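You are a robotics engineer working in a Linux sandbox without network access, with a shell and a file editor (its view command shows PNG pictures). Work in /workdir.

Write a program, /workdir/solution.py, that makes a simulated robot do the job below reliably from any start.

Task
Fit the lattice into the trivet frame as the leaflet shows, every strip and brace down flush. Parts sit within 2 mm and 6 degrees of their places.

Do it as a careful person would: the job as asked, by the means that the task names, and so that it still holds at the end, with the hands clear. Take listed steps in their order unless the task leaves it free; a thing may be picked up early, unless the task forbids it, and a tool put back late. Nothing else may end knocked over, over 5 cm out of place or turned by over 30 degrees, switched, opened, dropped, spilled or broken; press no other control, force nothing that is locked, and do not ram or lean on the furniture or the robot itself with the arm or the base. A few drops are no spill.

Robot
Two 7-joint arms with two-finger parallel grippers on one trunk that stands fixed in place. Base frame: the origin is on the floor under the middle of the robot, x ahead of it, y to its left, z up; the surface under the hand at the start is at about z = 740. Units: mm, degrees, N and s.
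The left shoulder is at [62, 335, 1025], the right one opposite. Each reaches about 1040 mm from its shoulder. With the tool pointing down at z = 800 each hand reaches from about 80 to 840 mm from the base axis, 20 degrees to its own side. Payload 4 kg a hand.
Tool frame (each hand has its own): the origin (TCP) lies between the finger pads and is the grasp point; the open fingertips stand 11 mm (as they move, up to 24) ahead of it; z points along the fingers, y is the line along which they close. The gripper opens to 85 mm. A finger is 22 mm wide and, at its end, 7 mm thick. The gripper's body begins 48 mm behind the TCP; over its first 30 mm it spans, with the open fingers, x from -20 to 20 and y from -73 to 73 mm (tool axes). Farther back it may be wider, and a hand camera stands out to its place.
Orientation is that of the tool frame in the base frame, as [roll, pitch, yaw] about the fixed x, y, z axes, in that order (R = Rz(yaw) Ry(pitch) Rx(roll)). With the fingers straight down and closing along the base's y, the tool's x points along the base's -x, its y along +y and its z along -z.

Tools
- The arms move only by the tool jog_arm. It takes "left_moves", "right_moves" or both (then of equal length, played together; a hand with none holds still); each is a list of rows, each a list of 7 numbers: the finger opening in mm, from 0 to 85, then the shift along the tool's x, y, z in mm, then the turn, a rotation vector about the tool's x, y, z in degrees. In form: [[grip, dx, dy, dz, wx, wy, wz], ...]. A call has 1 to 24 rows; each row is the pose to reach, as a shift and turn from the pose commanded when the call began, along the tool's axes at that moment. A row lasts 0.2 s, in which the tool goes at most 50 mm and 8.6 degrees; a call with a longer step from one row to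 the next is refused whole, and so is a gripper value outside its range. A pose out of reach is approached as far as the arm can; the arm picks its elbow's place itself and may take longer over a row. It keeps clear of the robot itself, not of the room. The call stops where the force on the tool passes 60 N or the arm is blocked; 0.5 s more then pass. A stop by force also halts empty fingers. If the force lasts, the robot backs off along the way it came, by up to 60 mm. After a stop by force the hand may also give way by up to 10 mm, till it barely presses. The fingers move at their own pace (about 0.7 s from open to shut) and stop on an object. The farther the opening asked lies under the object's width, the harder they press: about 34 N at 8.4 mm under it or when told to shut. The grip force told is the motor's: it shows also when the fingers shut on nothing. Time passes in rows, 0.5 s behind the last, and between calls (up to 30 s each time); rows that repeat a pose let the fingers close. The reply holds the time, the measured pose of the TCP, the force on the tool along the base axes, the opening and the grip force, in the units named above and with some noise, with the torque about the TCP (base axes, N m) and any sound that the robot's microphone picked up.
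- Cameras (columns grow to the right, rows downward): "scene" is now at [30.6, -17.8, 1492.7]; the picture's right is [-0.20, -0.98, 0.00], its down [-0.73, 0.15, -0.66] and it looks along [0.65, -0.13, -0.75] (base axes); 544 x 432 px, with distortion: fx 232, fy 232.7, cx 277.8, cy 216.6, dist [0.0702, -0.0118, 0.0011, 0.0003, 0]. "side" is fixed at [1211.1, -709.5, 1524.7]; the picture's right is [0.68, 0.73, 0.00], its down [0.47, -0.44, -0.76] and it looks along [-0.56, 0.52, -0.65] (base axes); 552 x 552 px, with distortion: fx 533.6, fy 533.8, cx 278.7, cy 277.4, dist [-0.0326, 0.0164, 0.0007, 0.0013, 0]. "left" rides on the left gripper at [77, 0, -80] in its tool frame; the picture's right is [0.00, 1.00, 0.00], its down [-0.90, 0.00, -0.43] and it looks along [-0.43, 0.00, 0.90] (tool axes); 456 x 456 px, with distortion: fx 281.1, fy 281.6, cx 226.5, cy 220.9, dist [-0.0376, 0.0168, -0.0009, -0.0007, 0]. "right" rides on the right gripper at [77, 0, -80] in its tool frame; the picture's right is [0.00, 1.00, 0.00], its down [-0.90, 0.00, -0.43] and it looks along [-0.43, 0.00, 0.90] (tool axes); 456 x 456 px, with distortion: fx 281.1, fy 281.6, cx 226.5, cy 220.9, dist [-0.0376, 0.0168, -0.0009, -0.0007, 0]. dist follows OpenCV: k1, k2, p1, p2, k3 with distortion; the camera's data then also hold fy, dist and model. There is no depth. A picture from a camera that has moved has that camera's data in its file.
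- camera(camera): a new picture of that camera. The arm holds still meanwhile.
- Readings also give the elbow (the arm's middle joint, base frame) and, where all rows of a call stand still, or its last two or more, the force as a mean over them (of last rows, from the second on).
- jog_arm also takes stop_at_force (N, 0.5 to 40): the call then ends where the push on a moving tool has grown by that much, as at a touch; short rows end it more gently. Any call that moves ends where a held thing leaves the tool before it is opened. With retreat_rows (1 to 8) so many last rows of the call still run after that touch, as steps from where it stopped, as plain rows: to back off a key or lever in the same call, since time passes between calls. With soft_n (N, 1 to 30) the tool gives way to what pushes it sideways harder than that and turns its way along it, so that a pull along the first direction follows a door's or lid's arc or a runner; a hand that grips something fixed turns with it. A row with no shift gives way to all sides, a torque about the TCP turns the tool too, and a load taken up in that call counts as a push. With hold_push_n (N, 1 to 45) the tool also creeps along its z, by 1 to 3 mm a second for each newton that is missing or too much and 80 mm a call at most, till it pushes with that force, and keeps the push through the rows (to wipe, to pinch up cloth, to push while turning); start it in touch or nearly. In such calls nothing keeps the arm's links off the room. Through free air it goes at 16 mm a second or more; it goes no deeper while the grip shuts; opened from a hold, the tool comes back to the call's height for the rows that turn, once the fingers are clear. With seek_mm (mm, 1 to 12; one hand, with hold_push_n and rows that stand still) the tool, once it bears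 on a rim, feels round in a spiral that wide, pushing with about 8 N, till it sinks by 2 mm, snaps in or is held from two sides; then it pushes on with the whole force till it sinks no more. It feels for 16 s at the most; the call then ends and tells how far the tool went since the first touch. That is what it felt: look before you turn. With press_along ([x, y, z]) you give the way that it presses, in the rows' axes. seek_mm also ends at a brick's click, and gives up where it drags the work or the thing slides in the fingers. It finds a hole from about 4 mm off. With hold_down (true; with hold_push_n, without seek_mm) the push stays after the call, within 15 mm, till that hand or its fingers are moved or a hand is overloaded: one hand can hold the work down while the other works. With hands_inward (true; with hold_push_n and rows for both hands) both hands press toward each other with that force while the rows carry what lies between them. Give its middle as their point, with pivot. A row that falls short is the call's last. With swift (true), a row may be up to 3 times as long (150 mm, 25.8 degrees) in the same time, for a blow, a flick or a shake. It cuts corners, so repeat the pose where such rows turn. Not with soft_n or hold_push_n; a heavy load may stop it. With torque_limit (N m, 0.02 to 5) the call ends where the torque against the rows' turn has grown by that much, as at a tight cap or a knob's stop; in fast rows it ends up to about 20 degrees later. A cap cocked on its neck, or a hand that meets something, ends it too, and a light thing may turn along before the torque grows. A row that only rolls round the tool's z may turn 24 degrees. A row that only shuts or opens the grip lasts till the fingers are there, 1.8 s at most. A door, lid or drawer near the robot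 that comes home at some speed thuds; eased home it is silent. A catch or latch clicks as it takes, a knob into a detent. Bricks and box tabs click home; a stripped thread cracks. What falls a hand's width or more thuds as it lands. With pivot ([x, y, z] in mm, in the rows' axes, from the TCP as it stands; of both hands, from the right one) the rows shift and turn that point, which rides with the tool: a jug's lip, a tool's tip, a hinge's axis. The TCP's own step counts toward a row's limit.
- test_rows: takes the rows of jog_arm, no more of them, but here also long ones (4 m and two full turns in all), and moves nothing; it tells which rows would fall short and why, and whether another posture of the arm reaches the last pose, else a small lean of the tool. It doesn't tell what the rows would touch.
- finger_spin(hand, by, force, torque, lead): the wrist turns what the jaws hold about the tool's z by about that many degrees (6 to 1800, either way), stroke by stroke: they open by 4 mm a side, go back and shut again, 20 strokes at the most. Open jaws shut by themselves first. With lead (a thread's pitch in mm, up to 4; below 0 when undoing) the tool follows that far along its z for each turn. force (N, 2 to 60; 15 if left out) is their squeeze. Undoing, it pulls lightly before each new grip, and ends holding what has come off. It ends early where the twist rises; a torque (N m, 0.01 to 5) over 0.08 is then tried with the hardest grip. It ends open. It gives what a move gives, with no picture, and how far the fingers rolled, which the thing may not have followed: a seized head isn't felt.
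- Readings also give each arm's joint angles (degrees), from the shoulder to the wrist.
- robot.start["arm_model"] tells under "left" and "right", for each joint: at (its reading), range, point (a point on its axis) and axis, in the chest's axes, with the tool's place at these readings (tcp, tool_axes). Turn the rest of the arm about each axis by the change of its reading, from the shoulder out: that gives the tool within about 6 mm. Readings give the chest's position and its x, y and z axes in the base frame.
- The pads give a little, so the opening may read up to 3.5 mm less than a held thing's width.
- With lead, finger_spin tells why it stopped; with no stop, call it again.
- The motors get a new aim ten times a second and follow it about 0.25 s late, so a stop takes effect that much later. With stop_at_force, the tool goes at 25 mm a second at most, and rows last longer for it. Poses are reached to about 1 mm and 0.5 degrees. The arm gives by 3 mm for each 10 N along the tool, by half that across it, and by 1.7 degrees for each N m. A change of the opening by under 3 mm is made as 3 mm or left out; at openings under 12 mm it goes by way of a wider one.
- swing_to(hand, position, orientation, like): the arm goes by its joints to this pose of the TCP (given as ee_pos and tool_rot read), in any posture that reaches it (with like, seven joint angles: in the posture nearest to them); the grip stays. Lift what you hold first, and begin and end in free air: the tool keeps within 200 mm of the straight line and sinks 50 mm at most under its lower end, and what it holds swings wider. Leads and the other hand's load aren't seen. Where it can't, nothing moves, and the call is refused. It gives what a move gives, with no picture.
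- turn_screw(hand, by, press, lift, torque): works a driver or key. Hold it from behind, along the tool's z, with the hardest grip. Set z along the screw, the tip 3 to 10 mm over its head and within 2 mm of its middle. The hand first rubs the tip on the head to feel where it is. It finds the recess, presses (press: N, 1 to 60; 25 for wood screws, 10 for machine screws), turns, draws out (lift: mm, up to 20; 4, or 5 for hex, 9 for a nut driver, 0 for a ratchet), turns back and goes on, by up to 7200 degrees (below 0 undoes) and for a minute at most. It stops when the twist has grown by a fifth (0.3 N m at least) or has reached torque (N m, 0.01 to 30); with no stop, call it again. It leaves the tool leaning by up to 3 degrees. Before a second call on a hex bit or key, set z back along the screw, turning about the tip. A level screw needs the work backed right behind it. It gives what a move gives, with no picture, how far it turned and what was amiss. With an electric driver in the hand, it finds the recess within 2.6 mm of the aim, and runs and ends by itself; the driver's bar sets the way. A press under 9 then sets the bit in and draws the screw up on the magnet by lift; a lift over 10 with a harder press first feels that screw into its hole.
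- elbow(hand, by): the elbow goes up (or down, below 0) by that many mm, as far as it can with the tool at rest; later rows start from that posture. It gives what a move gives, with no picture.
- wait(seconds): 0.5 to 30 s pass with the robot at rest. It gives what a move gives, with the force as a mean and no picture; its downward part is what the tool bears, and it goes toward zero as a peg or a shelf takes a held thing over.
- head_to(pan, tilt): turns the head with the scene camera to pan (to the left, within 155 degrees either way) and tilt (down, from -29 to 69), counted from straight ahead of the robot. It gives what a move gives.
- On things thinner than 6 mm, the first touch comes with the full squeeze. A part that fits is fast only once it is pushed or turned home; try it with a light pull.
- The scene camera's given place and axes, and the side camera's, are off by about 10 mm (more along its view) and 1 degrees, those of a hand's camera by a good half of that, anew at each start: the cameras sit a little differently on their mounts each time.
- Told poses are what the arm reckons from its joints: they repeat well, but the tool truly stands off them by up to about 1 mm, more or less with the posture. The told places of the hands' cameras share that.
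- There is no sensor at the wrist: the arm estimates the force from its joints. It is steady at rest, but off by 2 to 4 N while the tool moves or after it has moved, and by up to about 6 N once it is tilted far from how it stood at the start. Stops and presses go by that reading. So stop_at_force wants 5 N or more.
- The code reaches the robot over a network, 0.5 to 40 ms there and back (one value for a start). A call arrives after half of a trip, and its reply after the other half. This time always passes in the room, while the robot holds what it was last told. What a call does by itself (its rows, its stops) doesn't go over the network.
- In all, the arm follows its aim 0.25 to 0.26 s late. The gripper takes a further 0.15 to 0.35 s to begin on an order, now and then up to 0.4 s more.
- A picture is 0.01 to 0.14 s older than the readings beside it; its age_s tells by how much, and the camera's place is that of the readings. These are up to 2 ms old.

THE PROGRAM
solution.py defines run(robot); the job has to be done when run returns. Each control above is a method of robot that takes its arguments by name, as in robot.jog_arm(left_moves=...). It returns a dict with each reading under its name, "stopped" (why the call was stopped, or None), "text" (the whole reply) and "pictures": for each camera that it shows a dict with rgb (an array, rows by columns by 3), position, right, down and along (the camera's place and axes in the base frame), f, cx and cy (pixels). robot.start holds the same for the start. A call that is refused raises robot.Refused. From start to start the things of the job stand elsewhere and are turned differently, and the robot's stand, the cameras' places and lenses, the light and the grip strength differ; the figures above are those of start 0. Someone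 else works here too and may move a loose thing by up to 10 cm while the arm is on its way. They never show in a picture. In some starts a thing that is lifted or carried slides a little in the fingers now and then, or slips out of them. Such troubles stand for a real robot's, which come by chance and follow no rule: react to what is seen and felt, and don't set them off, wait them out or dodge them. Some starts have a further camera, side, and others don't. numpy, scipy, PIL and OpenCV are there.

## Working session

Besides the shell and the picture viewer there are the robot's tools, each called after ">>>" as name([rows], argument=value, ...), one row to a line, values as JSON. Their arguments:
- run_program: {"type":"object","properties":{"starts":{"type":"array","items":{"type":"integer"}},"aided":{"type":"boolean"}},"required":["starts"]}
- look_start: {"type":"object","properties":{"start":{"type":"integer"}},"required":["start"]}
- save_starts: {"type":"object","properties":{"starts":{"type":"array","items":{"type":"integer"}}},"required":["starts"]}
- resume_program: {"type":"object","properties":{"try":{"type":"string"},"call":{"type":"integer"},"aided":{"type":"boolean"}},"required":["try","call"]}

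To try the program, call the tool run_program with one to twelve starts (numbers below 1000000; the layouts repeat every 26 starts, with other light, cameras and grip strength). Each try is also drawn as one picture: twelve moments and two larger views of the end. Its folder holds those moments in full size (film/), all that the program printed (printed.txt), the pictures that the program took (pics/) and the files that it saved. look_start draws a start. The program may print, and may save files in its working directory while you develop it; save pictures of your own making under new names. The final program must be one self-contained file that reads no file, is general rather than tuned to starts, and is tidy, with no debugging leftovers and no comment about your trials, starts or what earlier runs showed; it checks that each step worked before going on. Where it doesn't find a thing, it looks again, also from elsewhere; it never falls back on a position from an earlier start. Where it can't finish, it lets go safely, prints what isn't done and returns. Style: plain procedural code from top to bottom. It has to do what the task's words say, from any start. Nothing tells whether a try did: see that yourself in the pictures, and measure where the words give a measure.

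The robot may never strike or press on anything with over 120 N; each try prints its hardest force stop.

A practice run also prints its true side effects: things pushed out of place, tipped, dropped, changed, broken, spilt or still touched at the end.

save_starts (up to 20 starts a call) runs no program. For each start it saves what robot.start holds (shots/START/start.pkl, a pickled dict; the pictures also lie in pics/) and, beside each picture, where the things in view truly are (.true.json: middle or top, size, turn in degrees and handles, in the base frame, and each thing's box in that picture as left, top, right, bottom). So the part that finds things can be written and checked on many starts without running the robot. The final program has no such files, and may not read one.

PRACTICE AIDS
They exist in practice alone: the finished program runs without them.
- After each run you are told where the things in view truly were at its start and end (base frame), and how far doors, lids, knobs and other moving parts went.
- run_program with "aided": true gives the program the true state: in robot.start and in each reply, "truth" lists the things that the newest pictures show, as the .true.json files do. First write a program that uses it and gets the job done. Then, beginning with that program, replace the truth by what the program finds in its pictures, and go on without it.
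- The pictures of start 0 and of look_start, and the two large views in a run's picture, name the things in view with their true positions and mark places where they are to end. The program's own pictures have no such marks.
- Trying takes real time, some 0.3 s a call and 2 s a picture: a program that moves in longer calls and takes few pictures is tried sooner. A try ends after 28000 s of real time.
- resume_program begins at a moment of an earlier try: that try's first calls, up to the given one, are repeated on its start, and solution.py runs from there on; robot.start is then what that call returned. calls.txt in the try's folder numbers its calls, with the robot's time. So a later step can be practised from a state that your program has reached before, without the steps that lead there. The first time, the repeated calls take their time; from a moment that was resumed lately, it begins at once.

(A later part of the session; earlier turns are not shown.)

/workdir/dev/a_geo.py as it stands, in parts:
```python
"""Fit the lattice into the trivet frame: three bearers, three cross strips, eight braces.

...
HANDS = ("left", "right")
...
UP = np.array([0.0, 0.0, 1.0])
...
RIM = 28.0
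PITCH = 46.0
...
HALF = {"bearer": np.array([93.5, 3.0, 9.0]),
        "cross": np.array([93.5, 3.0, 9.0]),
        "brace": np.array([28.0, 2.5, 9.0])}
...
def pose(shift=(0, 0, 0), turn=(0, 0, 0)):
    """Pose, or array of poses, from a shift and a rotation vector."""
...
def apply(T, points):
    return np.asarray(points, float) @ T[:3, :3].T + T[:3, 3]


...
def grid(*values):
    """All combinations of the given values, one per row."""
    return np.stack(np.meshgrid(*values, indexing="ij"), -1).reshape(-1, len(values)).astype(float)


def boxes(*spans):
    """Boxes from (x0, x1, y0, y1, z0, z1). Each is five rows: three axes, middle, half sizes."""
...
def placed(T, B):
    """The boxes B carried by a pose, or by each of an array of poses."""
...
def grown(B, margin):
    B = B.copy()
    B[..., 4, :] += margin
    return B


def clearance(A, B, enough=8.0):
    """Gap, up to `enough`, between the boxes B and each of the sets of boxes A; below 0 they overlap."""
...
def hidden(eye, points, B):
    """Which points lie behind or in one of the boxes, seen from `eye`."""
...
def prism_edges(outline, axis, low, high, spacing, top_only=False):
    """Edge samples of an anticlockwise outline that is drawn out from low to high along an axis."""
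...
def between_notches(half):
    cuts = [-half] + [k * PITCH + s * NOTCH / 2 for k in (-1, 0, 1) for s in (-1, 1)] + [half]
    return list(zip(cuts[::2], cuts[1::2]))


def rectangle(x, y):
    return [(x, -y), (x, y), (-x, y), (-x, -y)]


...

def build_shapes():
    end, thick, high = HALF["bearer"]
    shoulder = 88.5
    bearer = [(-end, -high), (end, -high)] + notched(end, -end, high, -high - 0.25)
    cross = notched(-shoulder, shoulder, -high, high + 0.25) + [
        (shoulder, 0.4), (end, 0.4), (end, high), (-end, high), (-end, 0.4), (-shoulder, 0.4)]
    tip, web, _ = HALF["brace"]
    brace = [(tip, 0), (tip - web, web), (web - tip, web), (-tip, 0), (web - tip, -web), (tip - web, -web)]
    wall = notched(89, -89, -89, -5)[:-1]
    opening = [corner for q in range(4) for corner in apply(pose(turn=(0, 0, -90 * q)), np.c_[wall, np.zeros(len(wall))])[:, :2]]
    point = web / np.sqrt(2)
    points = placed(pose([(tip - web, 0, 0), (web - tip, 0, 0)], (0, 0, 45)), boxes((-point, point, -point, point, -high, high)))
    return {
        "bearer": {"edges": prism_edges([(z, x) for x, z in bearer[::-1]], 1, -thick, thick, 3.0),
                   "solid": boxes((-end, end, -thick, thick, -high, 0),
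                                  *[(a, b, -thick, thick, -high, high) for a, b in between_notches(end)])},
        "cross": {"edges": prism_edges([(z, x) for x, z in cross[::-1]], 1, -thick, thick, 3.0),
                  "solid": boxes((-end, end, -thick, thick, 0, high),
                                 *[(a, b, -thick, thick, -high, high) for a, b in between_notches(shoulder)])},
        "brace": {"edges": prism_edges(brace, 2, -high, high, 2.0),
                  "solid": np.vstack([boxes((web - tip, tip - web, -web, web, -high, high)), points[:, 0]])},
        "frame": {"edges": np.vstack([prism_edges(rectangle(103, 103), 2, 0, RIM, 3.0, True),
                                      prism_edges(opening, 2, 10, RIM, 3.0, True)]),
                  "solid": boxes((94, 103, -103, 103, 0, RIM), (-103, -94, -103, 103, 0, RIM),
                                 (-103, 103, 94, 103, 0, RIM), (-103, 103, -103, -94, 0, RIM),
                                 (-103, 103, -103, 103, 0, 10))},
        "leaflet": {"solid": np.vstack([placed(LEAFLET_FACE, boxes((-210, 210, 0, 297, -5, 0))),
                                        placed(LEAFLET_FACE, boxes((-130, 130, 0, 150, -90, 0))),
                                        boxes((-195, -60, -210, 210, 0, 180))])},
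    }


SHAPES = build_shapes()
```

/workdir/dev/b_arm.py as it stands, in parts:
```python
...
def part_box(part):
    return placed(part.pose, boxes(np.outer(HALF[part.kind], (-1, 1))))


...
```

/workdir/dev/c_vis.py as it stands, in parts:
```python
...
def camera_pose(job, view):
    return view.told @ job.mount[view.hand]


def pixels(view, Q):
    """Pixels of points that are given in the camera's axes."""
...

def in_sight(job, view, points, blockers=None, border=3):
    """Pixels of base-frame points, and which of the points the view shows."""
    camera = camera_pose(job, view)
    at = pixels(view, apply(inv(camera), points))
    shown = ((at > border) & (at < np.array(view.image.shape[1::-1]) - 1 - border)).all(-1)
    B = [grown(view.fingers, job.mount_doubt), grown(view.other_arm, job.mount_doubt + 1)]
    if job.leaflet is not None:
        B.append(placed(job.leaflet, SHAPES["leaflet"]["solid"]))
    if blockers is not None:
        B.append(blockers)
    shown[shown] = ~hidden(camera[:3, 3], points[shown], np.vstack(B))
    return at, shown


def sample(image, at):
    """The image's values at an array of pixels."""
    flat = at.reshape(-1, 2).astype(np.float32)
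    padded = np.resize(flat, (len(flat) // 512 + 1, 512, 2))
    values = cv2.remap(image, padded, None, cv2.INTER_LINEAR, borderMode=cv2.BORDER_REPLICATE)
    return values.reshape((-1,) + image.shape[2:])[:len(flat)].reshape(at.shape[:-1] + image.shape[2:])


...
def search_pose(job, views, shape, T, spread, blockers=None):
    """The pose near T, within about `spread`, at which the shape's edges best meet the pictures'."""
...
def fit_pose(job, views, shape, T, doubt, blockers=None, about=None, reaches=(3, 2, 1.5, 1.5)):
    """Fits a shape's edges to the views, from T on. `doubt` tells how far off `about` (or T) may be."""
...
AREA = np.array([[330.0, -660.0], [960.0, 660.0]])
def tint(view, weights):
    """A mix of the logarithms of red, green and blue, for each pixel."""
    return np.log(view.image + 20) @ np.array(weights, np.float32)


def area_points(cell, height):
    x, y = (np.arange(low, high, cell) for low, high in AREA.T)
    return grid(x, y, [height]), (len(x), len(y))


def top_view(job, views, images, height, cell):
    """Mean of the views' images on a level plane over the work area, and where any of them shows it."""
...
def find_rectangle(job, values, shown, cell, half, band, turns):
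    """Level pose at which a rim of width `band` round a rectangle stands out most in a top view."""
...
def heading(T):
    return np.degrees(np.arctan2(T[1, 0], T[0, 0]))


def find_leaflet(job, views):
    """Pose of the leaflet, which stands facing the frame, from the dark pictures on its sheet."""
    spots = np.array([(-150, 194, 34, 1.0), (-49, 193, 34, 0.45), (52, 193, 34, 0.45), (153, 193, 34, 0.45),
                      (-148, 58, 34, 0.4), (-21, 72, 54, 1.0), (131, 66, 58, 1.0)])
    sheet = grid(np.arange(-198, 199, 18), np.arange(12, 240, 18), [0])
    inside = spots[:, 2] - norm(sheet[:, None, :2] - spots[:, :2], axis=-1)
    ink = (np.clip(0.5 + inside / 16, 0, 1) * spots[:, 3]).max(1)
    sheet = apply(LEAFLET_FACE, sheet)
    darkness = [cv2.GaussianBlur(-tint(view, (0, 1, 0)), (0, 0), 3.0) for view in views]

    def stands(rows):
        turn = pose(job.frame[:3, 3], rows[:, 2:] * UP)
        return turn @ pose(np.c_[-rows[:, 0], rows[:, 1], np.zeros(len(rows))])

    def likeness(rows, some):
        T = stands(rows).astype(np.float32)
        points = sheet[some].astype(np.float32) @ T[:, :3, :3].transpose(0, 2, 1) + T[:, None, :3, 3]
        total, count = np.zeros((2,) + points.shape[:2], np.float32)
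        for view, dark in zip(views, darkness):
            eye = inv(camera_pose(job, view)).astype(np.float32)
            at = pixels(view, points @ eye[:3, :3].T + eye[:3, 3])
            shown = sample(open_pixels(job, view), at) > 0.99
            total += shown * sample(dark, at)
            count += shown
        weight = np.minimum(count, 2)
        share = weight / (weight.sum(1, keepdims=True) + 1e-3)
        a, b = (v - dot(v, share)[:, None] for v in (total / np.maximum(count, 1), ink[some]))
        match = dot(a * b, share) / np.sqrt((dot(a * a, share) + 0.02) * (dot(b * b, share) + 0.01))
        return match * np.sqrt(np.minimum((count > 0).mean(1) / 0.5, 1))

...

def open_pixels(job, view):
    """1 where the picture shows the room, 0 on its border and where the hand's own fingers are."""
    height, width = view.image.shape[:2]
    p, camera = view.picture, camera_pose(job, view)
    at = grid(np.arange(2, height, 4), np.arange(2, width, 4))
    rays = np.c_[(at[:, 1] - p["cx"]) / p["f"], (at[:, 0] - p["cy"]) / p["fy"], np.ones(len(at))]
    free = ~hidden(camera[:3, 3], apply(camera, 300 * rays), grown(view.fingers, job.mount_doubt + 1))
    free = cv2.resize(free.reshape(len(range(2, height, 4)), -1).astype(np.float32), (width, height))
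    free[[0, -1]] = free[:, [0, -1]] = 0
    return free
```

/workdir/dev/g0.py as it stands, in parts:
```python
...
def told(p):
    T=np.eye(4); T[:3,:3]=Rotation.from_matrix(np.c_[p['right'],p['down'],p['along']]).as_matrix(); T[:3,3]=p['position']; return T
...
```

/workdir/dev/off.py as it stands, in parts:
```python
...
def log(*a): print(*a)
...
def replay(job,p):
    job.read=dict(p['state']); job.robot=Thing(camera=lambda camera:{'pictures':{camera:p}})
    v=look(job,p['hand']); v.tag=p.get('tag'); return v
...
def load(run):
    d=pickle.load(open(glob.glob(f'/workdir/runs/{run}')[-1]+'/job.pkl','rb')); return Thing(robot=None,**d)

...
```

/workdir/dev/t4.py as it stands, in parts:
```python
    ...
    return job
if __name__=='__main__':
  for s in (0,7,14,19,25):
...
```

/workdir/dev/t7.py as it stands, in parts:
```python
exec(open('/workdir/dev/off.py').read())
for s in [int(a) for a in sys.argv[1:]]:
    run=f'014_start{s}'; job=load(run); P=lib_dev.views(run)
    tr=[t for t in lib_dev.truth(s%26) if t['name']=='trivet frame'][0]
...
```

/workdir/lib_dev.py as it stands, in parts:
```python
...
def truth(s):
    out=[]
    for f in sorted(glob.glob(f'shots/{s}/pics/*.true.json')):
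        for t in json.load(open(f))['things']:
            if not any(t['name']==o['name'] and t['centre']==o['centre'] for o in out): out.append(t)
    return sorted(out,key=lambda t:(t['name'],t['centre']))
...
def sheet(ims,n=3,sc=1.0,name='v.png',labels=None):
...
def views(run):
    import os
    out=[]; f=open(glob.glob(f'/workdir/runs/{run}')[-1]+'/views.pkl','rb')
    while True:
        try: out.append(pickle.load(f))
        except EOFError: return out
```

View /workdir/v.png

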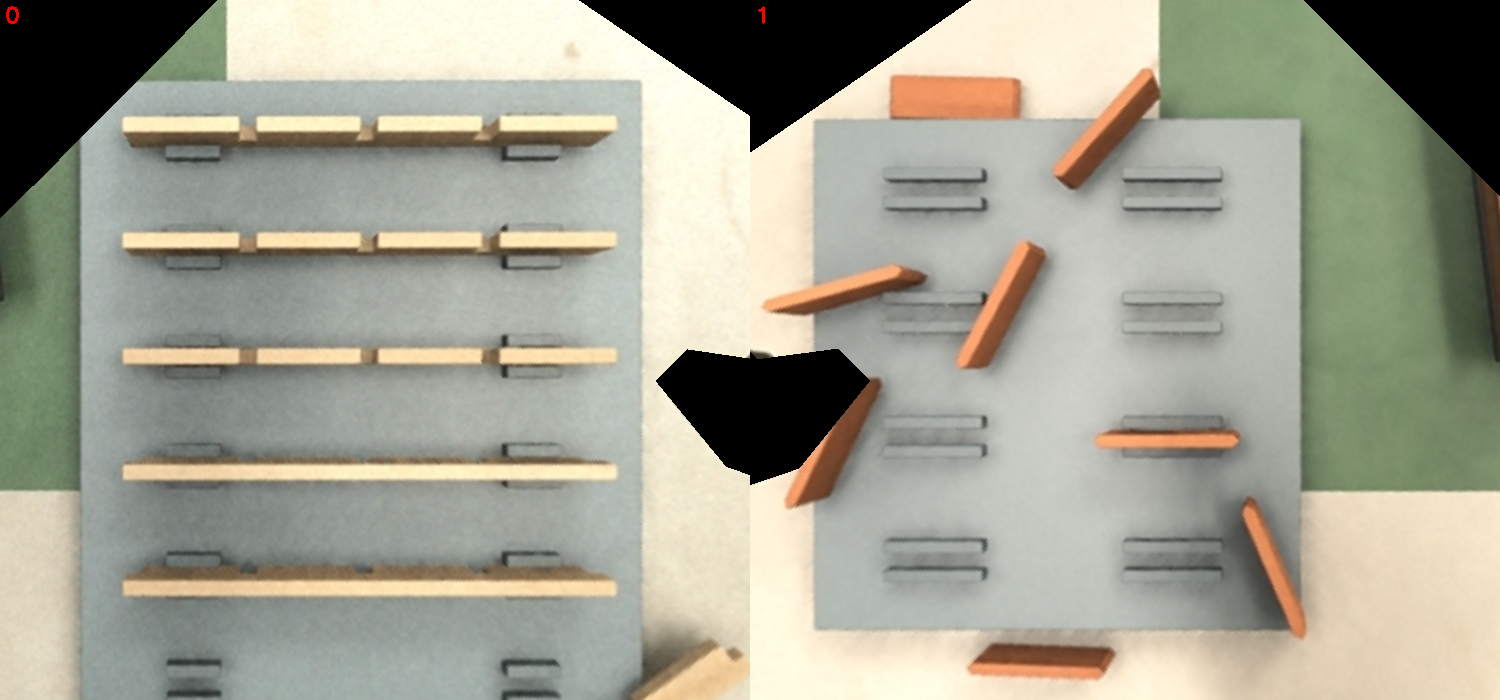

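```bash
cd /workdir && python3 - <<'EOF'
import lib_dev
for s in range(26):
    o=[(t['name'][:2],[int(c) for c in t['centre']],int(t['yaw']),t['tilt']) for t in lib_dev.truth(s) if ('strip' in t['name'] and (t['tilt']!=0 or t['centre'][2]!=760 or abs(abs(t['yaw'])-90)>1)) or ('cherry' in t['name'] and (t['tilt'],t['centre'][2]) not in ((0,760),(0,749),(90,742),(90,743)))]
    print(s,o)
EOF
cat > dev/t8.py <<'EOF'
exec(open('/workdir/dev/off.py').read())
ims=[]
for s in (26,27,29,40,43,46,51):
    run=f'014_start{s}'; job=load(run); P=lib_dev.views(run)
    V=[replay(job,p) for p in P if p['tag']=='survey']
    base={}
    for h in HANDS:
        px=np.concatenate([v.image[::4,::4].reshape(-1,3) for v in V if v.hand==h]); br=px[px[:,1]>np.percentile(px[:,1],70)]
        base[h]=np.median(np.log(br+20)@[1,0,-1]); print(s,h,np.median(br,0),base[h])
    v=min(V,key=lambda v:norm(v.told[:2,3]-(520,350 if s==40 else -350)))
    ims+=[v.picture['rgb'],np.clip((tint(v,(1,0,-1))-base[v.hand])*500+60,0,255).astype(np.uint8)]
sheet(ims[:12],n=4,sc=.75)
EOF
python3 dev/t8.py
```

```text
0 [('cr', [494, -472, 743], -86, 90)]
1 [('cr', [493, -320, 752], -51, 96)]
2 [('cr', [540, -364, 761], -95, 0)]
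3 [('ch', [596, 255, 756], -77, 17), ('ch', [783, 99, 749], 156, 96), ('cr', [536, -420, 760], 47, 0), ('cr', [685, -284, 760], -180, 0)]
4 [('cr', [599, -360, 760], -93, 0)]
5 [('ch', [785, 305, 749], -129, 180)]
6 [('ch', [538, 359, 749], -155, 96)]
7 [('be', [634, -232, 760], -81, 0), ('cr', [491, -234, 743], 84, 90)]
8 []
9 [('ch', [614, 225, 750], -100, 93), ('ch', [780, 373, 749], 161, 95)]
10 [('st', [645, -295, 748], 90, 0)]
11 [('ch', [625, 136, 759], 97, 24), ('cr', [601, -340, 760], -88, 0)]
12 [('cr', [670, -212, 749], 5, 0)]
13 []
14 [('be', [597, 234, 760], -82, 0), ('ch', [466, -318, 755], 11, 15), ('cr', [735, 353, 760], -92, 0), ('st', [605, 295, 748], -90, 0)]
15 []
16 [('ch', [567, 244, 753], -48, 90)]
17 [('ch', [756, 307, 749], 58, 98), ('cr', [491, -295, 743], -96, 90), ('cr', [547, -222, 759], -89, 7)]
18 [('ch', [751, 173, 749], -77, 93), ('cr', [493, -322, 743], -95, 90)]
19 [('st', [645, -395, 748], 90, 0)]
20 [('cr', [605, -264, 757], -82, 90)]
21 []
22 [('cr', [497, -456, 758], -41, 8), ('cr', [661, -272, 749], 178, 0)]
23 [('cr', [552, -328, 760], -95, 0)]
24 [('be', [660, -271, 760], -74, 0), ('ch', [612, 361, 748], 130, 99)]
25 [('ch', [741, 318, 749], 132, 180), ('cr', [546, -399, 758], -128, 9)]
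26 left [241.73 227.36 207.66] 0.1400146484375
26 right [253.81 249.05 221.37] 0.12551379203796387
27 left [249.31 233.99 209.37] 0.1562480926513672
27 right [253.07 247.66 223.18] 0.11068224906921387
29 left [234.26 224.39 201.26] 0.1401195526123047
29 right [227.79 217.8  197.71] 0.12560224533081055
40 left [237.01 230.35 208.08] 0.11692309379577637
40 right [253.97 240.91 215.79] 0.1431889533996582
43 left [246.2  248.38 239.99] 0.019186973571777344
43 right [224.29 223.92 215.43] 0.022681474685668945
46 left [248.09 240.42 228.67] 0.07261395454406738
46 right [254.51 251.47 238.02] 0.061444997787475586
51 left [208.93 202.64 188.  ] 0.09523820877075195
51 right [212.89 215.77 206.45] 0.027869224548339844
```

View /workdir/v.png

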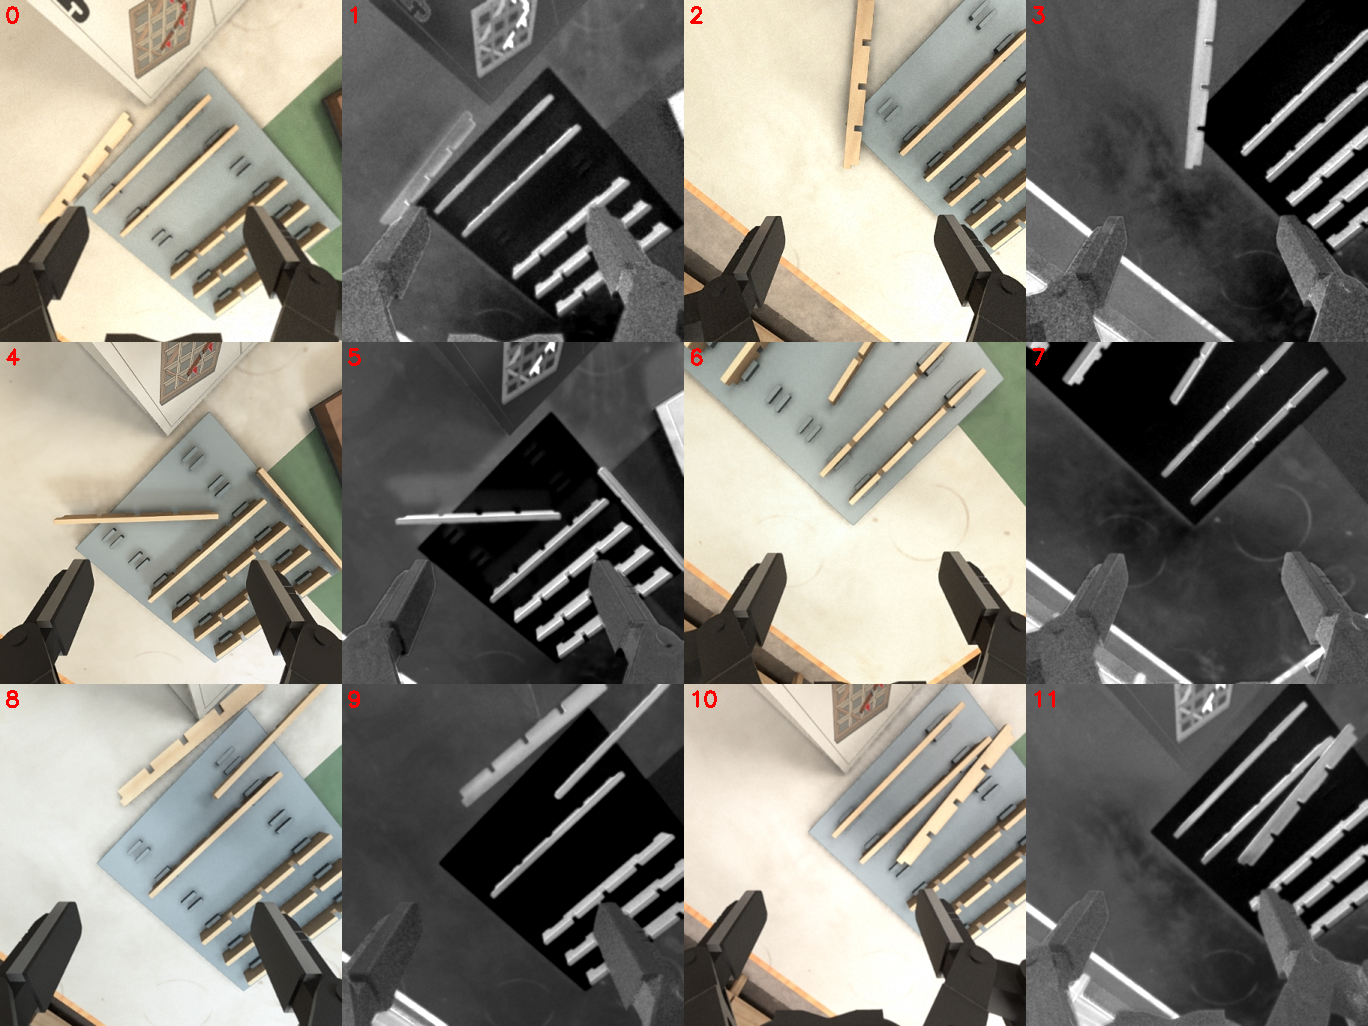

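```bash
cd /workdir && python3 - <<'EOF'
p='dev/a_geo.py'; s=open(p).read()
s=s.replace('''def build_shapes():
''','''def board_shape(half, rail, along, across, high):
    """A board with pairs of rails, `rail` long, at the given places."""
    rails = [(x, y + side * 6.0) for x in (-along, along) for y in across for side in (-1, 1)]
    outlines = [np.add(rectangle(rail / 2, 2.2), middle) for middle in rails]
    return {"half": half,
            "edges": np.vstack([prism_edges(rectangle(*half), 2, 0, 11, 4.0, True)]
                               + [prism_edges(outline, 2, 11, high, 12.0, True) for outline in outlines]),
            "solid": boxes((-half[0], half[0], -half[1], half[1], 0, 11),
                           *[(x - rail / 2, x + rail / 2, y - 2.2, y + 2.2, 11, high) for x, y in rails])}


def build_shapes():
''')
a=s.index('''                  "solid": boxes((94, 103'''); b=s.index('''        "leaflet": {"solid"''')
s=s[:a]+'''                  "solid": np.vstack([boxes((-103, 103, -103, 103, 0, 10)),
                                      *placed(pose(turn=np.outer(range(4), 90 * UP)), side)])},
        "strip board": board_shape((115, 135), 22, 67.5, 44 * np.arange(-2.5, 3), 17),
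        "brace board": board_shape((100, 105), 40, 48, 50 * np.arange(-1.5, 2), 16),
'''+s[b:]
s=s.replace('''    point = web / np.sqrt(2)
''','''    side = boxes((94, 103, -103, 103, 0, RIM), *[(89, 94, a, b, 0, RIM) for a, b in between_notches(94)])
    point = web / np.sqrt(2)
''')
open(p,'w').write(s)
p='dev/c_vis.py'; s=open(p).read()
a=s.index("def open_pixels")
s=s[:a]+'''def open_pixels(job, view, blockers, step=4):
    """1 where the picture shows the room, 0 on its border and where it shows fingers or one of the boxes."""
    height, width = view.image.shape[:2]
    p, camera = view.picture, camera_pose(job, view)
    at = grid(np.arange(0, height, step), np.arange(0, width, step))[:, ::-1] + (step - 1) / 2
    rays = np.c_[np.zeros((len(at), 2)), np.ones(len(at))]
    for _ in range(3):
        rays[:, :2] += (at - pixels(view, rays)) / p["f"]
    B = np.vstack([grown(view.fingers, job.mount_doubt + 1), blockers])
    free = ~hidden(camera[:3, 3], apply(camera, 900 * rays), B)
    free = cv2.resize(free.reshape(len(range(0, height, step)), -1).astype(np.float32), (width, height))
    free[[0, -1]] = free[:, [0, -1]] = 0
    return free
'''
s=s.replace("shown = sample(open_pixels(job, view), at) > 0.99","shown = sample(free, at) > 0.99").replace("for view, dark in zip(views, darkness):","for view, dark, free in zip(views, darkness, masks):")
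s=s.replace("(0, 0), 3.0) for view in views]\n","(0, 0), 3.0) for view in views]\n    masks = [open_pixels(job, view, boxes()) for view in views]\n")
open(p,'w').write(s)
EOF
cat > dev/c_vis2.py <<'EOF'


def find_boards(job, views):
    """The blue-grey boards on which the parts come, as far as the views show them."""
    blueness = [np.clip(job.white[view.hand][0] - tint(view, WARMTH), -0.05, 0.2) for view in views]
    values, shown = top_view(job, views, blueness, job.bench + 11, 4.0)
    boards = []
    for kind in ("strip board", "brace board"):
        half = SHAPES[kind]["half"]
        fits, left = [], values.copy()
        for _ in range(2):
            T = find_rectangle(job, left, shown, 4.0, half, 200, np.arange(0, 180, 5))[1]
            left[(np.abs(apply(inv(T), area_points(4.0, 0)[0])[:, :2]) < half).all(1).reshape(left.shape)] = 0
            for turn in (0, 90):
                near = nearest_views(job, views, T[:3, 3], 5)
                found = search_pose(job, near, SHAPES[kind], T @ pose(turn=(0, 0, turn)), (6, 6, 0.3, 0.1, 0.1, 2))
                fits.append(fit_pose(job, near, SHAPES[kind], found, (5, 5, 0.3, 0.03, 0.03, 3)))
        best = max(fits, key=lambda fit: fit.support)
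        log(kind, [round(f.support, 2) for f in fits], best.pose[:3, 3], heading(best.pose))
        if best.support > 0.45:
            boards.append(Thing(kind=kind, pose=pose(np.r_[best.pose[:2, 3], job.bench], (0, 0, heading(best.pose)))))
    return boards


# ---------------------------------------------------------------- finding the parts

WARMTH, REDNESS = (1, 0, -1), (1, -1, 0)
CELL = 2.5
LEVELS = np.arange(2.0, 47, 4)


def learn_white(job, views):
    """Notes the bench's own warmth and redness as each camera sees them."""
    for hand in HANDS:
        colours = np.vstack([view.image[::4, ::4].reshape(-1, 3) for view in views if view.hand == hand])
        bright = np.log(colours[colours[:, 1] >= np.percentile(colours[:, 1], 75)] + 20)
        job.white[hand] = np.median(bright @ np.transpose([WARMTH, REDNESS]), 0)


def nearest_views(job, views, point, count):
    """The views, `count` at most, that show a point from nearest."""
    around = point + grid([-25, 0, 25], [-25, 0, 25], [0])
    worth = [in_sight(job, view, around)[1].mean() / norm(view.told[:3, 3] - point) for view in views]
    return [views[i] for i in np.argsort(worth)[::-1][:count] if worth[i] > 0]


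def fixed_things(job):
    """Boxes of the boards, the frame and what sits in it."""
    B = [placed(board.pose, SHAPES[board.kind]["solid"]) for board in job.boards]
    return np.vstack(B + [placed(job.frame, work_shape(job)["solid"])])


def loose_things(job, but=()):
    return np.vstack([boxes()] + [part_box(part) for part in job.loose if not any(part is skip for skip in but)])


def work_shape(job):
    """The frame with the parts that sit in it, as one shape."""
    edges, solid = [SHAPES["frame"]["edges"]], [SHAPES["frame"]["solid"]]
    for slot in job.slots:
        if slot.filled:
            E = SHAPES[slot.kind]["edges"]
            E = E[apply(slot.pose, E[:, :3])[:, 2] > RIM - 0.1][::2]
            turned = (E[:, 3:12].reshape(-1, 3) @ slot.pose[:3, :3].T).reshape(-1, 9)
            edges.append(np.c_[apply(slot.pose, E[:, :3]), turned, E[:, 12:]])
            solid.append(placed(slot.pose, SHAPES[slot.kind]["solid"]))
    return {"edges": np.vstack(edges), "solid": np.vstack(solid)}


def wood_maps(job, views):
    """Maps, for strips and for braces, of how much unknown wood the views agree on over each spot of the bench."""
    spots, size = area_points(CELL, job.bench)
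    total = np.zeros((len(LEVELS), len(spots), 3), np.float32)
    work = placed(job.frame, work_shape(job)["solid"][1:])
    known = np.vstack([grown(work, 1.2), grown(loose_things(job), 1.2), grown(placed(job.leaflet, SHAPES["leaflet"]["solid"]), 3)])
    for view in views:
        warm, red = (tint(view, mix) - white for mix, white in zip((WARMTH, REDNESS), job.white[view.hand]))
        cherry = np.clip((red - 0.2) / 0.1, 0, 1)
        free = open_pixels(job, view, np.vstack([known, view.other_arm]), 2) > 0.9
        image = np.float32(np.dstack([np.clip((warm - 0.03) / 0.06, 0, 1) * (1 - cherry), cherry, free]) * free[..., None])
        eye = inv(camera_pose(job, view))
        near = np.nonzero(in_sight(job, view, spots + 20 * UP, border=-30, hands=False)[1])[0]
        for level, height in enumerate(LEVELS if len(near) else ()):
            total[level, near] += sample(image, pixels(view, apply(eye, spots[near] + height * UP)))
    agreed = np.clip((total[..., :2] / np.maximum(total[..., 2:], 1.5) - 0.6) / 0.3, 0, 1)
    return agreed.reshape(len(LEVELS), *size, 2).transpose(3, 0, 1, 2)


def best_bar(wood, half):
    """Score, middle and heading of the bar of that half length that stands out most in a map."""
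    size = int((half + 14) / CELL)
    around = grid(*[np.arange(-size, size + 1) * CELL] * 2, [0])
    best = (-np.inf, None, None)
    for turn in np.arange(0, 180, 180 / half):
        along, aside = np.abs(apply(pose(turn=(0, 0, -turn)), around)[:, :2]).T
        core = np.exp(-0.5 * (aside / 2.5) ** 2)
        inside, beyond, beside = core * (along < half), core * (along > half + 4) * (along < half + 14), (np.abs(aside - 15) < 2.5) * (along < half)
        kernel = inside / inside.sum() - 0.3 * beyond / beyond.sum() - 0.4 * beside / beside.sum()
        score = cv2.filter2D(wood, -1, np.float32(kernel.reshape(2 * size + 1, -1)), borderType=cv2.BORDER_CONSTANT)
        if score.max() > best[0]:
            best = (score.max(), AREA[0] + CELL * np.array(np.unravel_index(score.argmax(), score.shape)), turn)
    return best


def evidence(fit):
    return fit.count * (fit.support - 0.6)


def settle(job, views, kind, T, spread, blockers):
    """Searches for a part near T and fits it."""
    T = search_pose(job, views, SHAPES[kind], T, spread, blockers)
    fit = fit_pose(job, views, SHAPES[kind], T, (5, 5, 5, 8, 5, 5), blockers)
    fit.kind = kind
    return fit


def identify(job, views, kinds, middle, turn, heights):
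    """The best fit of a part of one of the kinds that lies about there, whichever side is up."""
    blockers = np.vstack([grown(fixed_things(job), -0.3), loose_things(job)])
    views = nearest_views(job, views, np.r_[middle, job.bench + 15], 4 if "brace" in kinds else 5)
    swing = np.degrees(3 / HALF[kinds[0]][0])
    fits = [settle(job, views, kinds[0], pose(np.r_[middle, job.bench + height], (0, 0, turn)) @ pose(turn=(roll, 0, 0)),
                   (3, 3, 3, 12, 1.3 * swing, 1.3 * swing), blockers) for height in heights for roll in (0, 45, 90, 135)]
    fits = sorted(fits, key=evidence)[-2:]
    rolls = (0,) if "brace" in kinds else (0, 180)
    fits += [settle(job, views, kind, fit.pose @ pose(turn=(roll, 0, 0)), (3, 0.7, 0.7, 4, swing / 2, swing / 3), blockers)
             for fit in fits for kind in kinds for roll in rolls]
    return max(fits, key=evidence)


def missing(job, kind):
    """How many parts of a kind are neither in place, nor in a hand, nor known to lie somewhere."""
    known = job.loose + [part for part in job.held.values() if part]
    return sum(slot.kind == kind and not slot.filled for slot in job.slots) - sum(part.kind == kind for part in known)


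def find_parts(job, views):
    """Adds the parts that the views show, and that aren't known yet, to the loose ones."""
    spots, size = area_points(CELL, job.bench)
    for kinds, wood in zip((("cross", "bearer"), ("brace",)), wood_maps(job, views)):
        half = HALF[kinds[0]][0]
        for _ in range(14):
            if sum(missing(job, kind) for kind in kinds) <= 0:
                break
            score, middle, turn = best_bar(np.minimum(wood.sum(0), 2.5) / 2.5, half)
            if score < 0.2:
                break
            along, aside = np.abs(apply(inv(pose(np.r_[middle, 0], (0, 0, turn))), spots)[:, :2]).T.reshape(2, *size)
            profile = wood[:, (along < half) & (aside < 6)].mean(1)
            height = np.average(LEVELS, weights=profile ** 2 + 1e-9)
            fit = identify(job, views, kinds, middle, turn, [h for h in (5, 12, 20, 28, 35) if abs(h - height) < 12])
            apart = clearance(grown(part_box(fit), -2)[None], loose_things(job))[0] > 0
            log('  cand', round(score, 2), middle, round(turn), round(height), fit.kind, round(fit.support, 2), fit.count, fit.pose[:3, 3], apart)
            wood[:, (along < half + 3) & (aside < 5)] = 0
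            if fit.support > 0.72 and fit.count > 60 and apart:
                job.loose.append(fit)
                along, aside = np.abs(apply(inv(pose(fit.pose[:3, 3], (0, 0, heading(fit.pose)))), spots)[:, :2]).T.reshape(2, *size)
                wood[:, (along < half + 5) & (aside < 6 + 7 * abs(fit.pose[2, 1]))] = 0
EOF
python3 - <<'EOF'
p='/workdir/dev/c_vis.py'; s=open(p).read()
s=s.replace("def in_sight(job, view, points, blockers=None, border=3):","def in_sight(job, view, points, blockers=None, border=3, hands=True):")
s=s.replace("    B = [grown(view.fingers, job.mount_doubt), grown(view.other_arm, job.mount_doubt + 1)]\n","    B = [grown(view.fingers, job.mount_doubt), grown(view.other_arm, job.mount_doubt + 1)] if hands else [boxes()]\n")
open(p,'w').write(s)
p='/workdir/dev/a_geo.py'; s=open(p).read()
s+='''

def build_slots():
    """The parts' places in the frame, with the leaflet's step for each."""
    lines = PITCH * np.array([0, -1, 1])
    slots = [Thing(kind="bearer", step=2, pose=pose((0, y, 19))) for y in lines]
    slots += [Thing(kind="cross", step=3, pose=pose((x, 0, 19), (0, 0, 90))) for x in lines]
    for step, sx in ((4, -1), (5, 1)):
        slots += [Thing(kind="brace", step=step, pose=pose((sx * x, sy * y, 19), (0, 0, -45 * sx * sy)))
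                  for sy in (-1, 1) for x, y in ((69, 23), (23, 69))]
    for slot in slots:
        slot.filled = False
    return slots
'''
open(p,'w').write(s)
EOF
cat > dev/t9.py <<'EOF'
exec(open('/workdir/dev/off.py').read())
def compare(job,layout):
    tr=[t for t in lib_dev.truth(layout) if t['name'] in('bearer strip','cross strip','cherry brace')]; used=set(); bad=[]; errs=[]
    for p in job.loose:
        i=int(np.argmin([norm(p.pose[:3,3]-t['centre']) for t in tr])); t=tr[i]; e=p.pose[:3,3]-t['centre']; used.add(i)
        tilt=np.degrees(np.arccos(np.clip(p.pose[2,2],-1,1))); dt=abs(tilt-t['tilt'])
        if p.kind=='brace': dt=min(dt,abs(180-tilt-t['tilt']))
        dy=(heading(p.pose)-t['yaw']+90)%180-90; errs.append(np.r_[e,dy,dt])
        if norm(e)>2.2 or dt>6 or abs(dy)>2.5 or p.kind not in t['name']: bad.append(f"BAD {p.kind} {t['name']} {t['centre']} e={e} dy={dy:.1f} tilt={tilt:.0f}/{t['tilt']} s={p.support:.2f}")
    bad+=[f"MISSED {t['name']} {t['centre']} {t['tilt']}" for i,t in enumerate(tr) if i not in used]
    print(len(job.loose),'rms',np.sqrt((np.array(errs)**2).mean(0)),'min support %.2f'%min(p.support for p in job.loose),*bad,sep='\n   ' if bad else ' ')
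if __name__=='__main__':
  if '-q' in sys.argv: log=lambda *a:None
  for run in [a for a in sys.argv[1:] if a!='-q']:
    s=int(run.split('start')[1]); job=load(run); P=lib_dev.views(run); job.white={}; job.slots=build_slots(); job.loose=[]
    V=[replay(job,p) for p in P if p['tag']=='survey']; t=time.time()
    learn_white(job,V); job.boards=find_boards(job,V); t1=time.time(); find_parts(job,V)
    print('==',s,len(job.boards),'%.0f %.0f s'%(t1-t,time.time()-t1),end=' '); compare(job,s%26)
EOF
python3 dev/t9.py 014_start26
```

```text
strip board [np.float64(0.38), np.float64(0.25), np.float64(0.09), np.float64(0.08)] [670.14 103.98 740.24] -0.07729343453239314
brace board [np.float64(0.78), np.float64(0.35), np.float64(0.19), np.float64(0.19)] [659.95 139.62 739.88] 90.02901197476842
  cand 0.97 [ 577.5 -395. ] 90 23 cross 0.85 1282 [ 577.9  -395.78  760.55] True
  cand 0.96 [ 710. -395.] 90 22 bearer 0.82 1404 [ 710.05 -396.02  760.88] True
  cand 0.93 [ 755. -395.] 90 21 bearer 0.83 1174 [ 754.03 -395.77  760.39] True
  cand 0.93 [ 665. -395.] 90 22 bearer 0.86 1165 [ 666.09 -395.89  761.16] True
  cand 0.91 [ 532.5 -395. ] 90 23 cross 0.83 1053 [ 533.5  -395.83  760.86] True
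  cand 0.78 [ 500. -155.] 94 22 cross 0.58 588 [ 485.88 -161.44  750.92] True
  cand 0.73 [ 415. -380.] 12 18 bearer 0.32 402 [ 414.93 -369.08  760.31] True
  cand 0.77 [ 337.5 -497.5] 92 20 bearer 0.03 131 [ 338.76 -500.92  768.82] True
  cand 0.75 [ 430.  -392.5] 12 21 bearer 0.14 670 [ 417.09 -385.39  771.01] True
  cand 0.74 [ 430. -410.] 12 22 bearer 0.13 775 [ 433.48 -406.8   755.65] True
  cand 0.73 [340. 560.] 90 18 cross 0.25 234 [339.56 563.   763.06] True
  cand 0.76 [352.5 562.5] 90 19 cross 0.24 254 [349.15 559.47 766.55] True
  cand 0.73 [370. 560.] 90 21 cross 0.18 524 [365.03 558.7  771.37] True
  cand 0.73 [385. 560.] 90 23 bearer 0.15 644 [385.98 556.53 770.66] True
  cand 0.95 [790.  202.5] 135 6 brace 0.9 498 [791.14 202.52 742.42] True
  cand 0.92 [682.5 257.5] 19 7 brace 0.92 470 [681.68 257.78 743.13] True
  cand 0.81 [587.5 237.5] 6 20 brace 0.87 452 [584.85 236.38 760.5 ] True
  cand 0.8 [757.5 147.5] 174 21 brace 0.97 522 [754.06 148.52 760.1 ] True
  cand 0.79 [710.   92.5] 71 21 brace 0.87 421 [711.    93.6  760.18] True
  cand 0.75 [635.  90.] 90 22 brace 0.89 395 [635.55  91.57 760.44] True
  cand 0.73 [575.  132.5] 19 21 brace 0.96 493 [573.92 132.52 759.74] True
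  cand 0.68 [650.  157.5] 13 21 brace 0.96 447 [647.03 156.45 759.88] True
== 26 1 5 33 s 13
   rms
   [0.71 0.65 0.64 0.23 1.29]
   min support 0.82
   MISSED cross strip [494.0, -472.0, 743.0] 90
```

```bash
cd /workdir && cat > dev/t8.py <<'EOF'
exec(open('/workdir/dev/off.py').read())
run=sys.argv[1]; job=load(run); P=lib_dev.views(run); job.white={}; job.slots=build_slots(); job.loose=[]
V=[replay(job,p) for p in P if p['tag']=='survey']; learn_white(job,V)
b=[np.clip(job.white[view.hand][0] - tint(view, WARMTH), -0.05, 0.2) for view in V]
val,sh=top_view(job,V,b,751,2.5); W=wood_maps(job,V)
g=np.dstack([top_view(job,V,[v.image[...,k].copy() for v in V],745,2.5)[0] for k in range(3)])
sheet([np.clip(a,0,255).astype(np.uint8)[::-1,::-1] for a in (g,(val+.05)*1000*sh,W[0].sum(0)*60,W[1].sum(0)*60)],n=2,sc=1.3)
EOF
python3 dev/t8.py 014_start26
```

```text
(no output)
```

View /workdir/v.png

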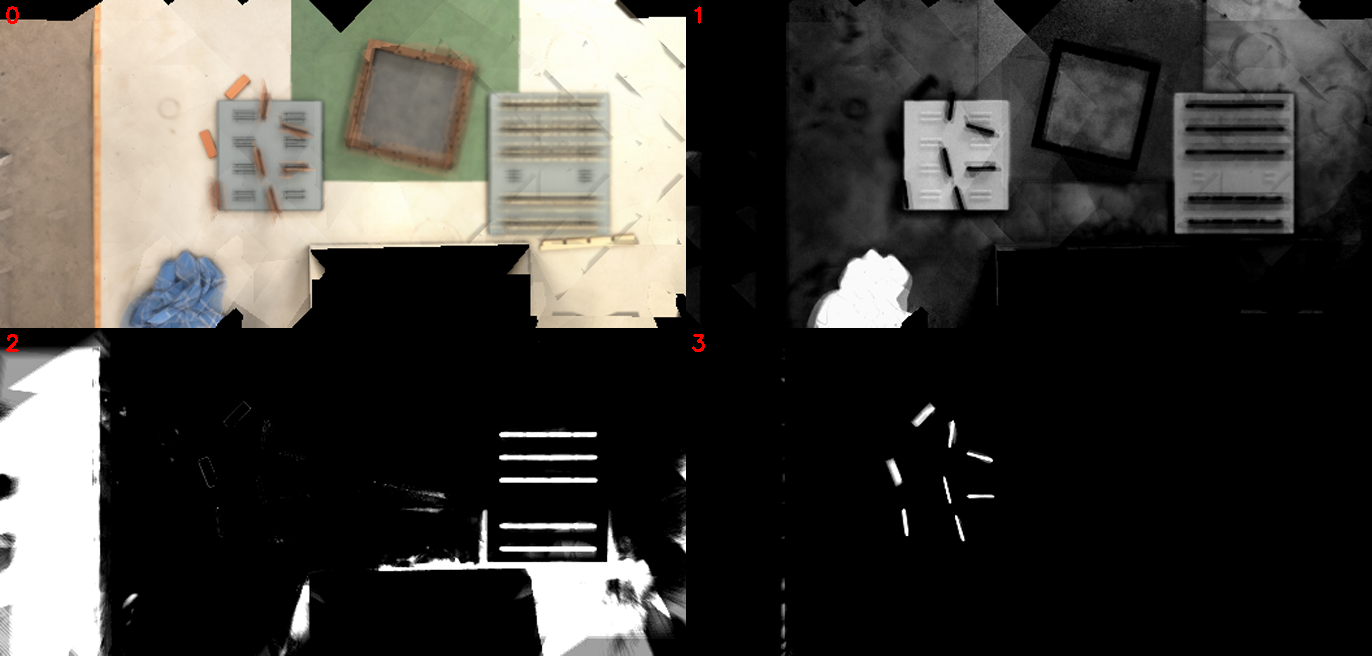

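```bash
cd /workdir && python3 - <<'EOF'
p='/workdir/dev/c_vis2.py'; s=open(p).read()
a=s.index("def find_boards"); b=s.index("# ------")
s=s[:a]+'''def find_boards(job, views):
    """The blue-grey boards on which the parts come, as far as the views show them."""
    blueness = [job.white[view.hand][0] - tint(view, WARMTH) for view in views]
    values, shown = top_view(job, views, [np.clip(blue, -0.03, 0.15) * (blue < 0.42) for blue in blueness], job.bench + 11, 4.0)
    spots = area_points(4.0, job.bench)[0]
    boards = []
    for kind in ("brace board", "strip board"):
        half = SHAPES[kind]["half"]
        fits, left = [], values.copy()
        for _ in range(3):
            T = find_rectangle(job, left, shown, 4.0, half, 200, np.arange(0, 180, 5))[1]
            left[(np.abs(apply(inv(T), spots)[:, :2]) < half).all(1).reshape(left.shape)] = 0
            near = nearest_views(job, views, T[:3, 3], 5)
            for turn in (0, 90):
                found = search_pose(job, near, SHAPES[kind], T @ pose(turn=(0, 0, turn)), (6, 6, 0.3, 0.1, 0.1, 2))
                fits.append(fit_pose(job, near, SHAPES[kind], found, (5, 5, 0.3, 0.03, 0.03, 3)))
        best = max(fits, key=evidence)
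        best = max(fits, key=lambda fit: fit.support * (fit.count > 300))
        log(kind, [round(float(f.support), 2) for f in fits], best.pose[:3, 3], heading(best.pose))
        if best.support > 0.45:
            boards.append(Thing(kind=kind, pose=pose(np.r_[best.pose[:2, 3], job.bench], (0, 0, heading(best.pose)))))
    return boards


'''+s[b:]
s=s.replace("        best = max(fits, key=evidence)\n        best","        best")
s=s.replace('''        image = np.float32(np.dstack([np.clip((warm - 0.03) / 0.06, 0, 1) * (1 - cherry), cherry, free]) * free[..., None])
''','''        warm = cv2.GaussianBlur(np.maximum(warm, 0), (0, 0), 1.0)
        pale = np.clip((cv2.morphologyEx(warm, cv2.MORPH_TOPHAT, np.ones((35, 35))) - 0.02) / 0.07, 0, 1)
        image = np.float32(np.dstack([pale * (1 - cherry), cherry, free]) * free[..., None])
''').replace("- 0.6) / 0.3, 0, 1)","- 0.45) / 0.45, 0, 1)")
open(p,'w').write(s)
EOF
python3 dev/t9.py 014_start26 | grep -v brace\ 0 & python3 dev/t9.py -q 014_start27 014_start29 014_start40; wait; python3 dev/t9.py -q 014_start43 014_start46 & python3 dev/t9.py -q  014_start51 008_start21; wait
```

```text
brace board [0.78, 0.34, 0.31, 0.32, 0.25, 0.26] [659.95 139.63 739.87] 90.02896466635937
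strip board [0.38, 0.24, 0.67, 0.32, 0.08, 0.07] [ 644.09 -396.17  740.52] 90.06994724891646
  cand 0.99 [ 710. -395.] 90 22 bearer 0.83 1363 [ 710.06 -395.98  760.84] True
  cand 0.98 [ 577.5 -395. ] 89 22 cross 0.85 1218 [ 577.81 -395.81  760.38] True
  cand 0.96 [ 755. -395.] 90 20 bearer 0.85 1177 [ 753.99 -395.76  760.36] True
  cand 0.95 [ 665. -395.] 90 22 bearer 0.9 1117 [ 666.12 -395.88  761.16] True
  cand 0.85 [ 535. -395.] 90 25 bearer 0.85 990 [ 533.7  -395.72  761.05] True
  cand 0.82 [ 492.5 -470. ] 94 13 cross 0.8 1032 [ 493.47 -472.82  744.73] True
== 26 2 9 63 s 14
   rms
   [ 0.68  0.65  0.78  0.22 47.47]
   min support 0.80
   BAD bearer cross strip [535.0, -395.0, 760.0] e=[-1.3  -0.72  1.05] dy=0.1 tilt=178/0 s=0.85
== 27 2 9 63 s 14 rms [0.46 0.38 0.24 0.21 1.6 ] min support 0.89
== 29 2 7 20 s 14 rms [0.44 0.5  0.62 0.29 1.39] min support 0.77
== 40 2 7 24 s 14 rms [0.46 0.47 0.89 0.3  1.46] min support 0.77
== 51 2 9 65 s 13
   rms
   [0.3  0.35 0.64 0.2  4.3 ]
   min support 0.81
   BAD brace cherry brace [711.0, 69.0, 742.0] e=[-0.02  0.55  1.87] dy=0.3 tilt=77/90 s=0.84
   BAD brace cherry brace [828.0, 150.0, 749.0] e=[0.63 0.26 0.4 ] dy=-0.1 tilt=173/0 s=0.81
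   MISSED cherry brace [809.0, 255.0, 760.0] 0
== 43 2 9 60 s 14
   rms
   [0.32 0.58 0.84 0.37 2.09]
   min support 0.85
   BAD brace cherry brace [538.0, 223.0, 742.0] e=[-0.23  0.66  0.99] dy=-0.7 tilt=97/90 s=0.88
== 46 2 8 23 s 14
   rms
   [0.64 1.83 0.86 0.37 4.33]
   min support 0.75
   BAD cross cross strip [535.0, -295.0, 760.0] e=[-1.    2.06  0.62] dy=0.0 tilt=2/0 s=0.93
   BAD brace cherry brace [650.0, 130.0, 749.0] e=[0.78 4.05 0.6 ] dy=0.3 tilt=14/0 s=0.91
   BAD brace cherry brace [764.0, 266.0, 760.0] e=[-0.6   1.85  1.41] dy=-0.2 tilt=1/0 s=0.88
   BAD brace cherry brace [668.0, 295.0, 760.0] e=[0.65 1.59 1.69] dy=-0.5 tilt=2/0 s=0.83Traceback (most recent call last):
  File "/workdir/dev/t9.py", line 16, in <module>
    V=[replay(job,p) for p in P if p['tag']=='survey']; t=time.time()
       ~~~~~~^^^^^^^
  File "<string>", line 17, in replay
  File "/workdir/dev/c_vis.py", line 14, in look
    tool = told_pose(picture) @ inv(job.eye[hand])
                                    ^^^^^^^
AttributeError: 'types.SimpleNamespace' object has no attribute 'eye'
```

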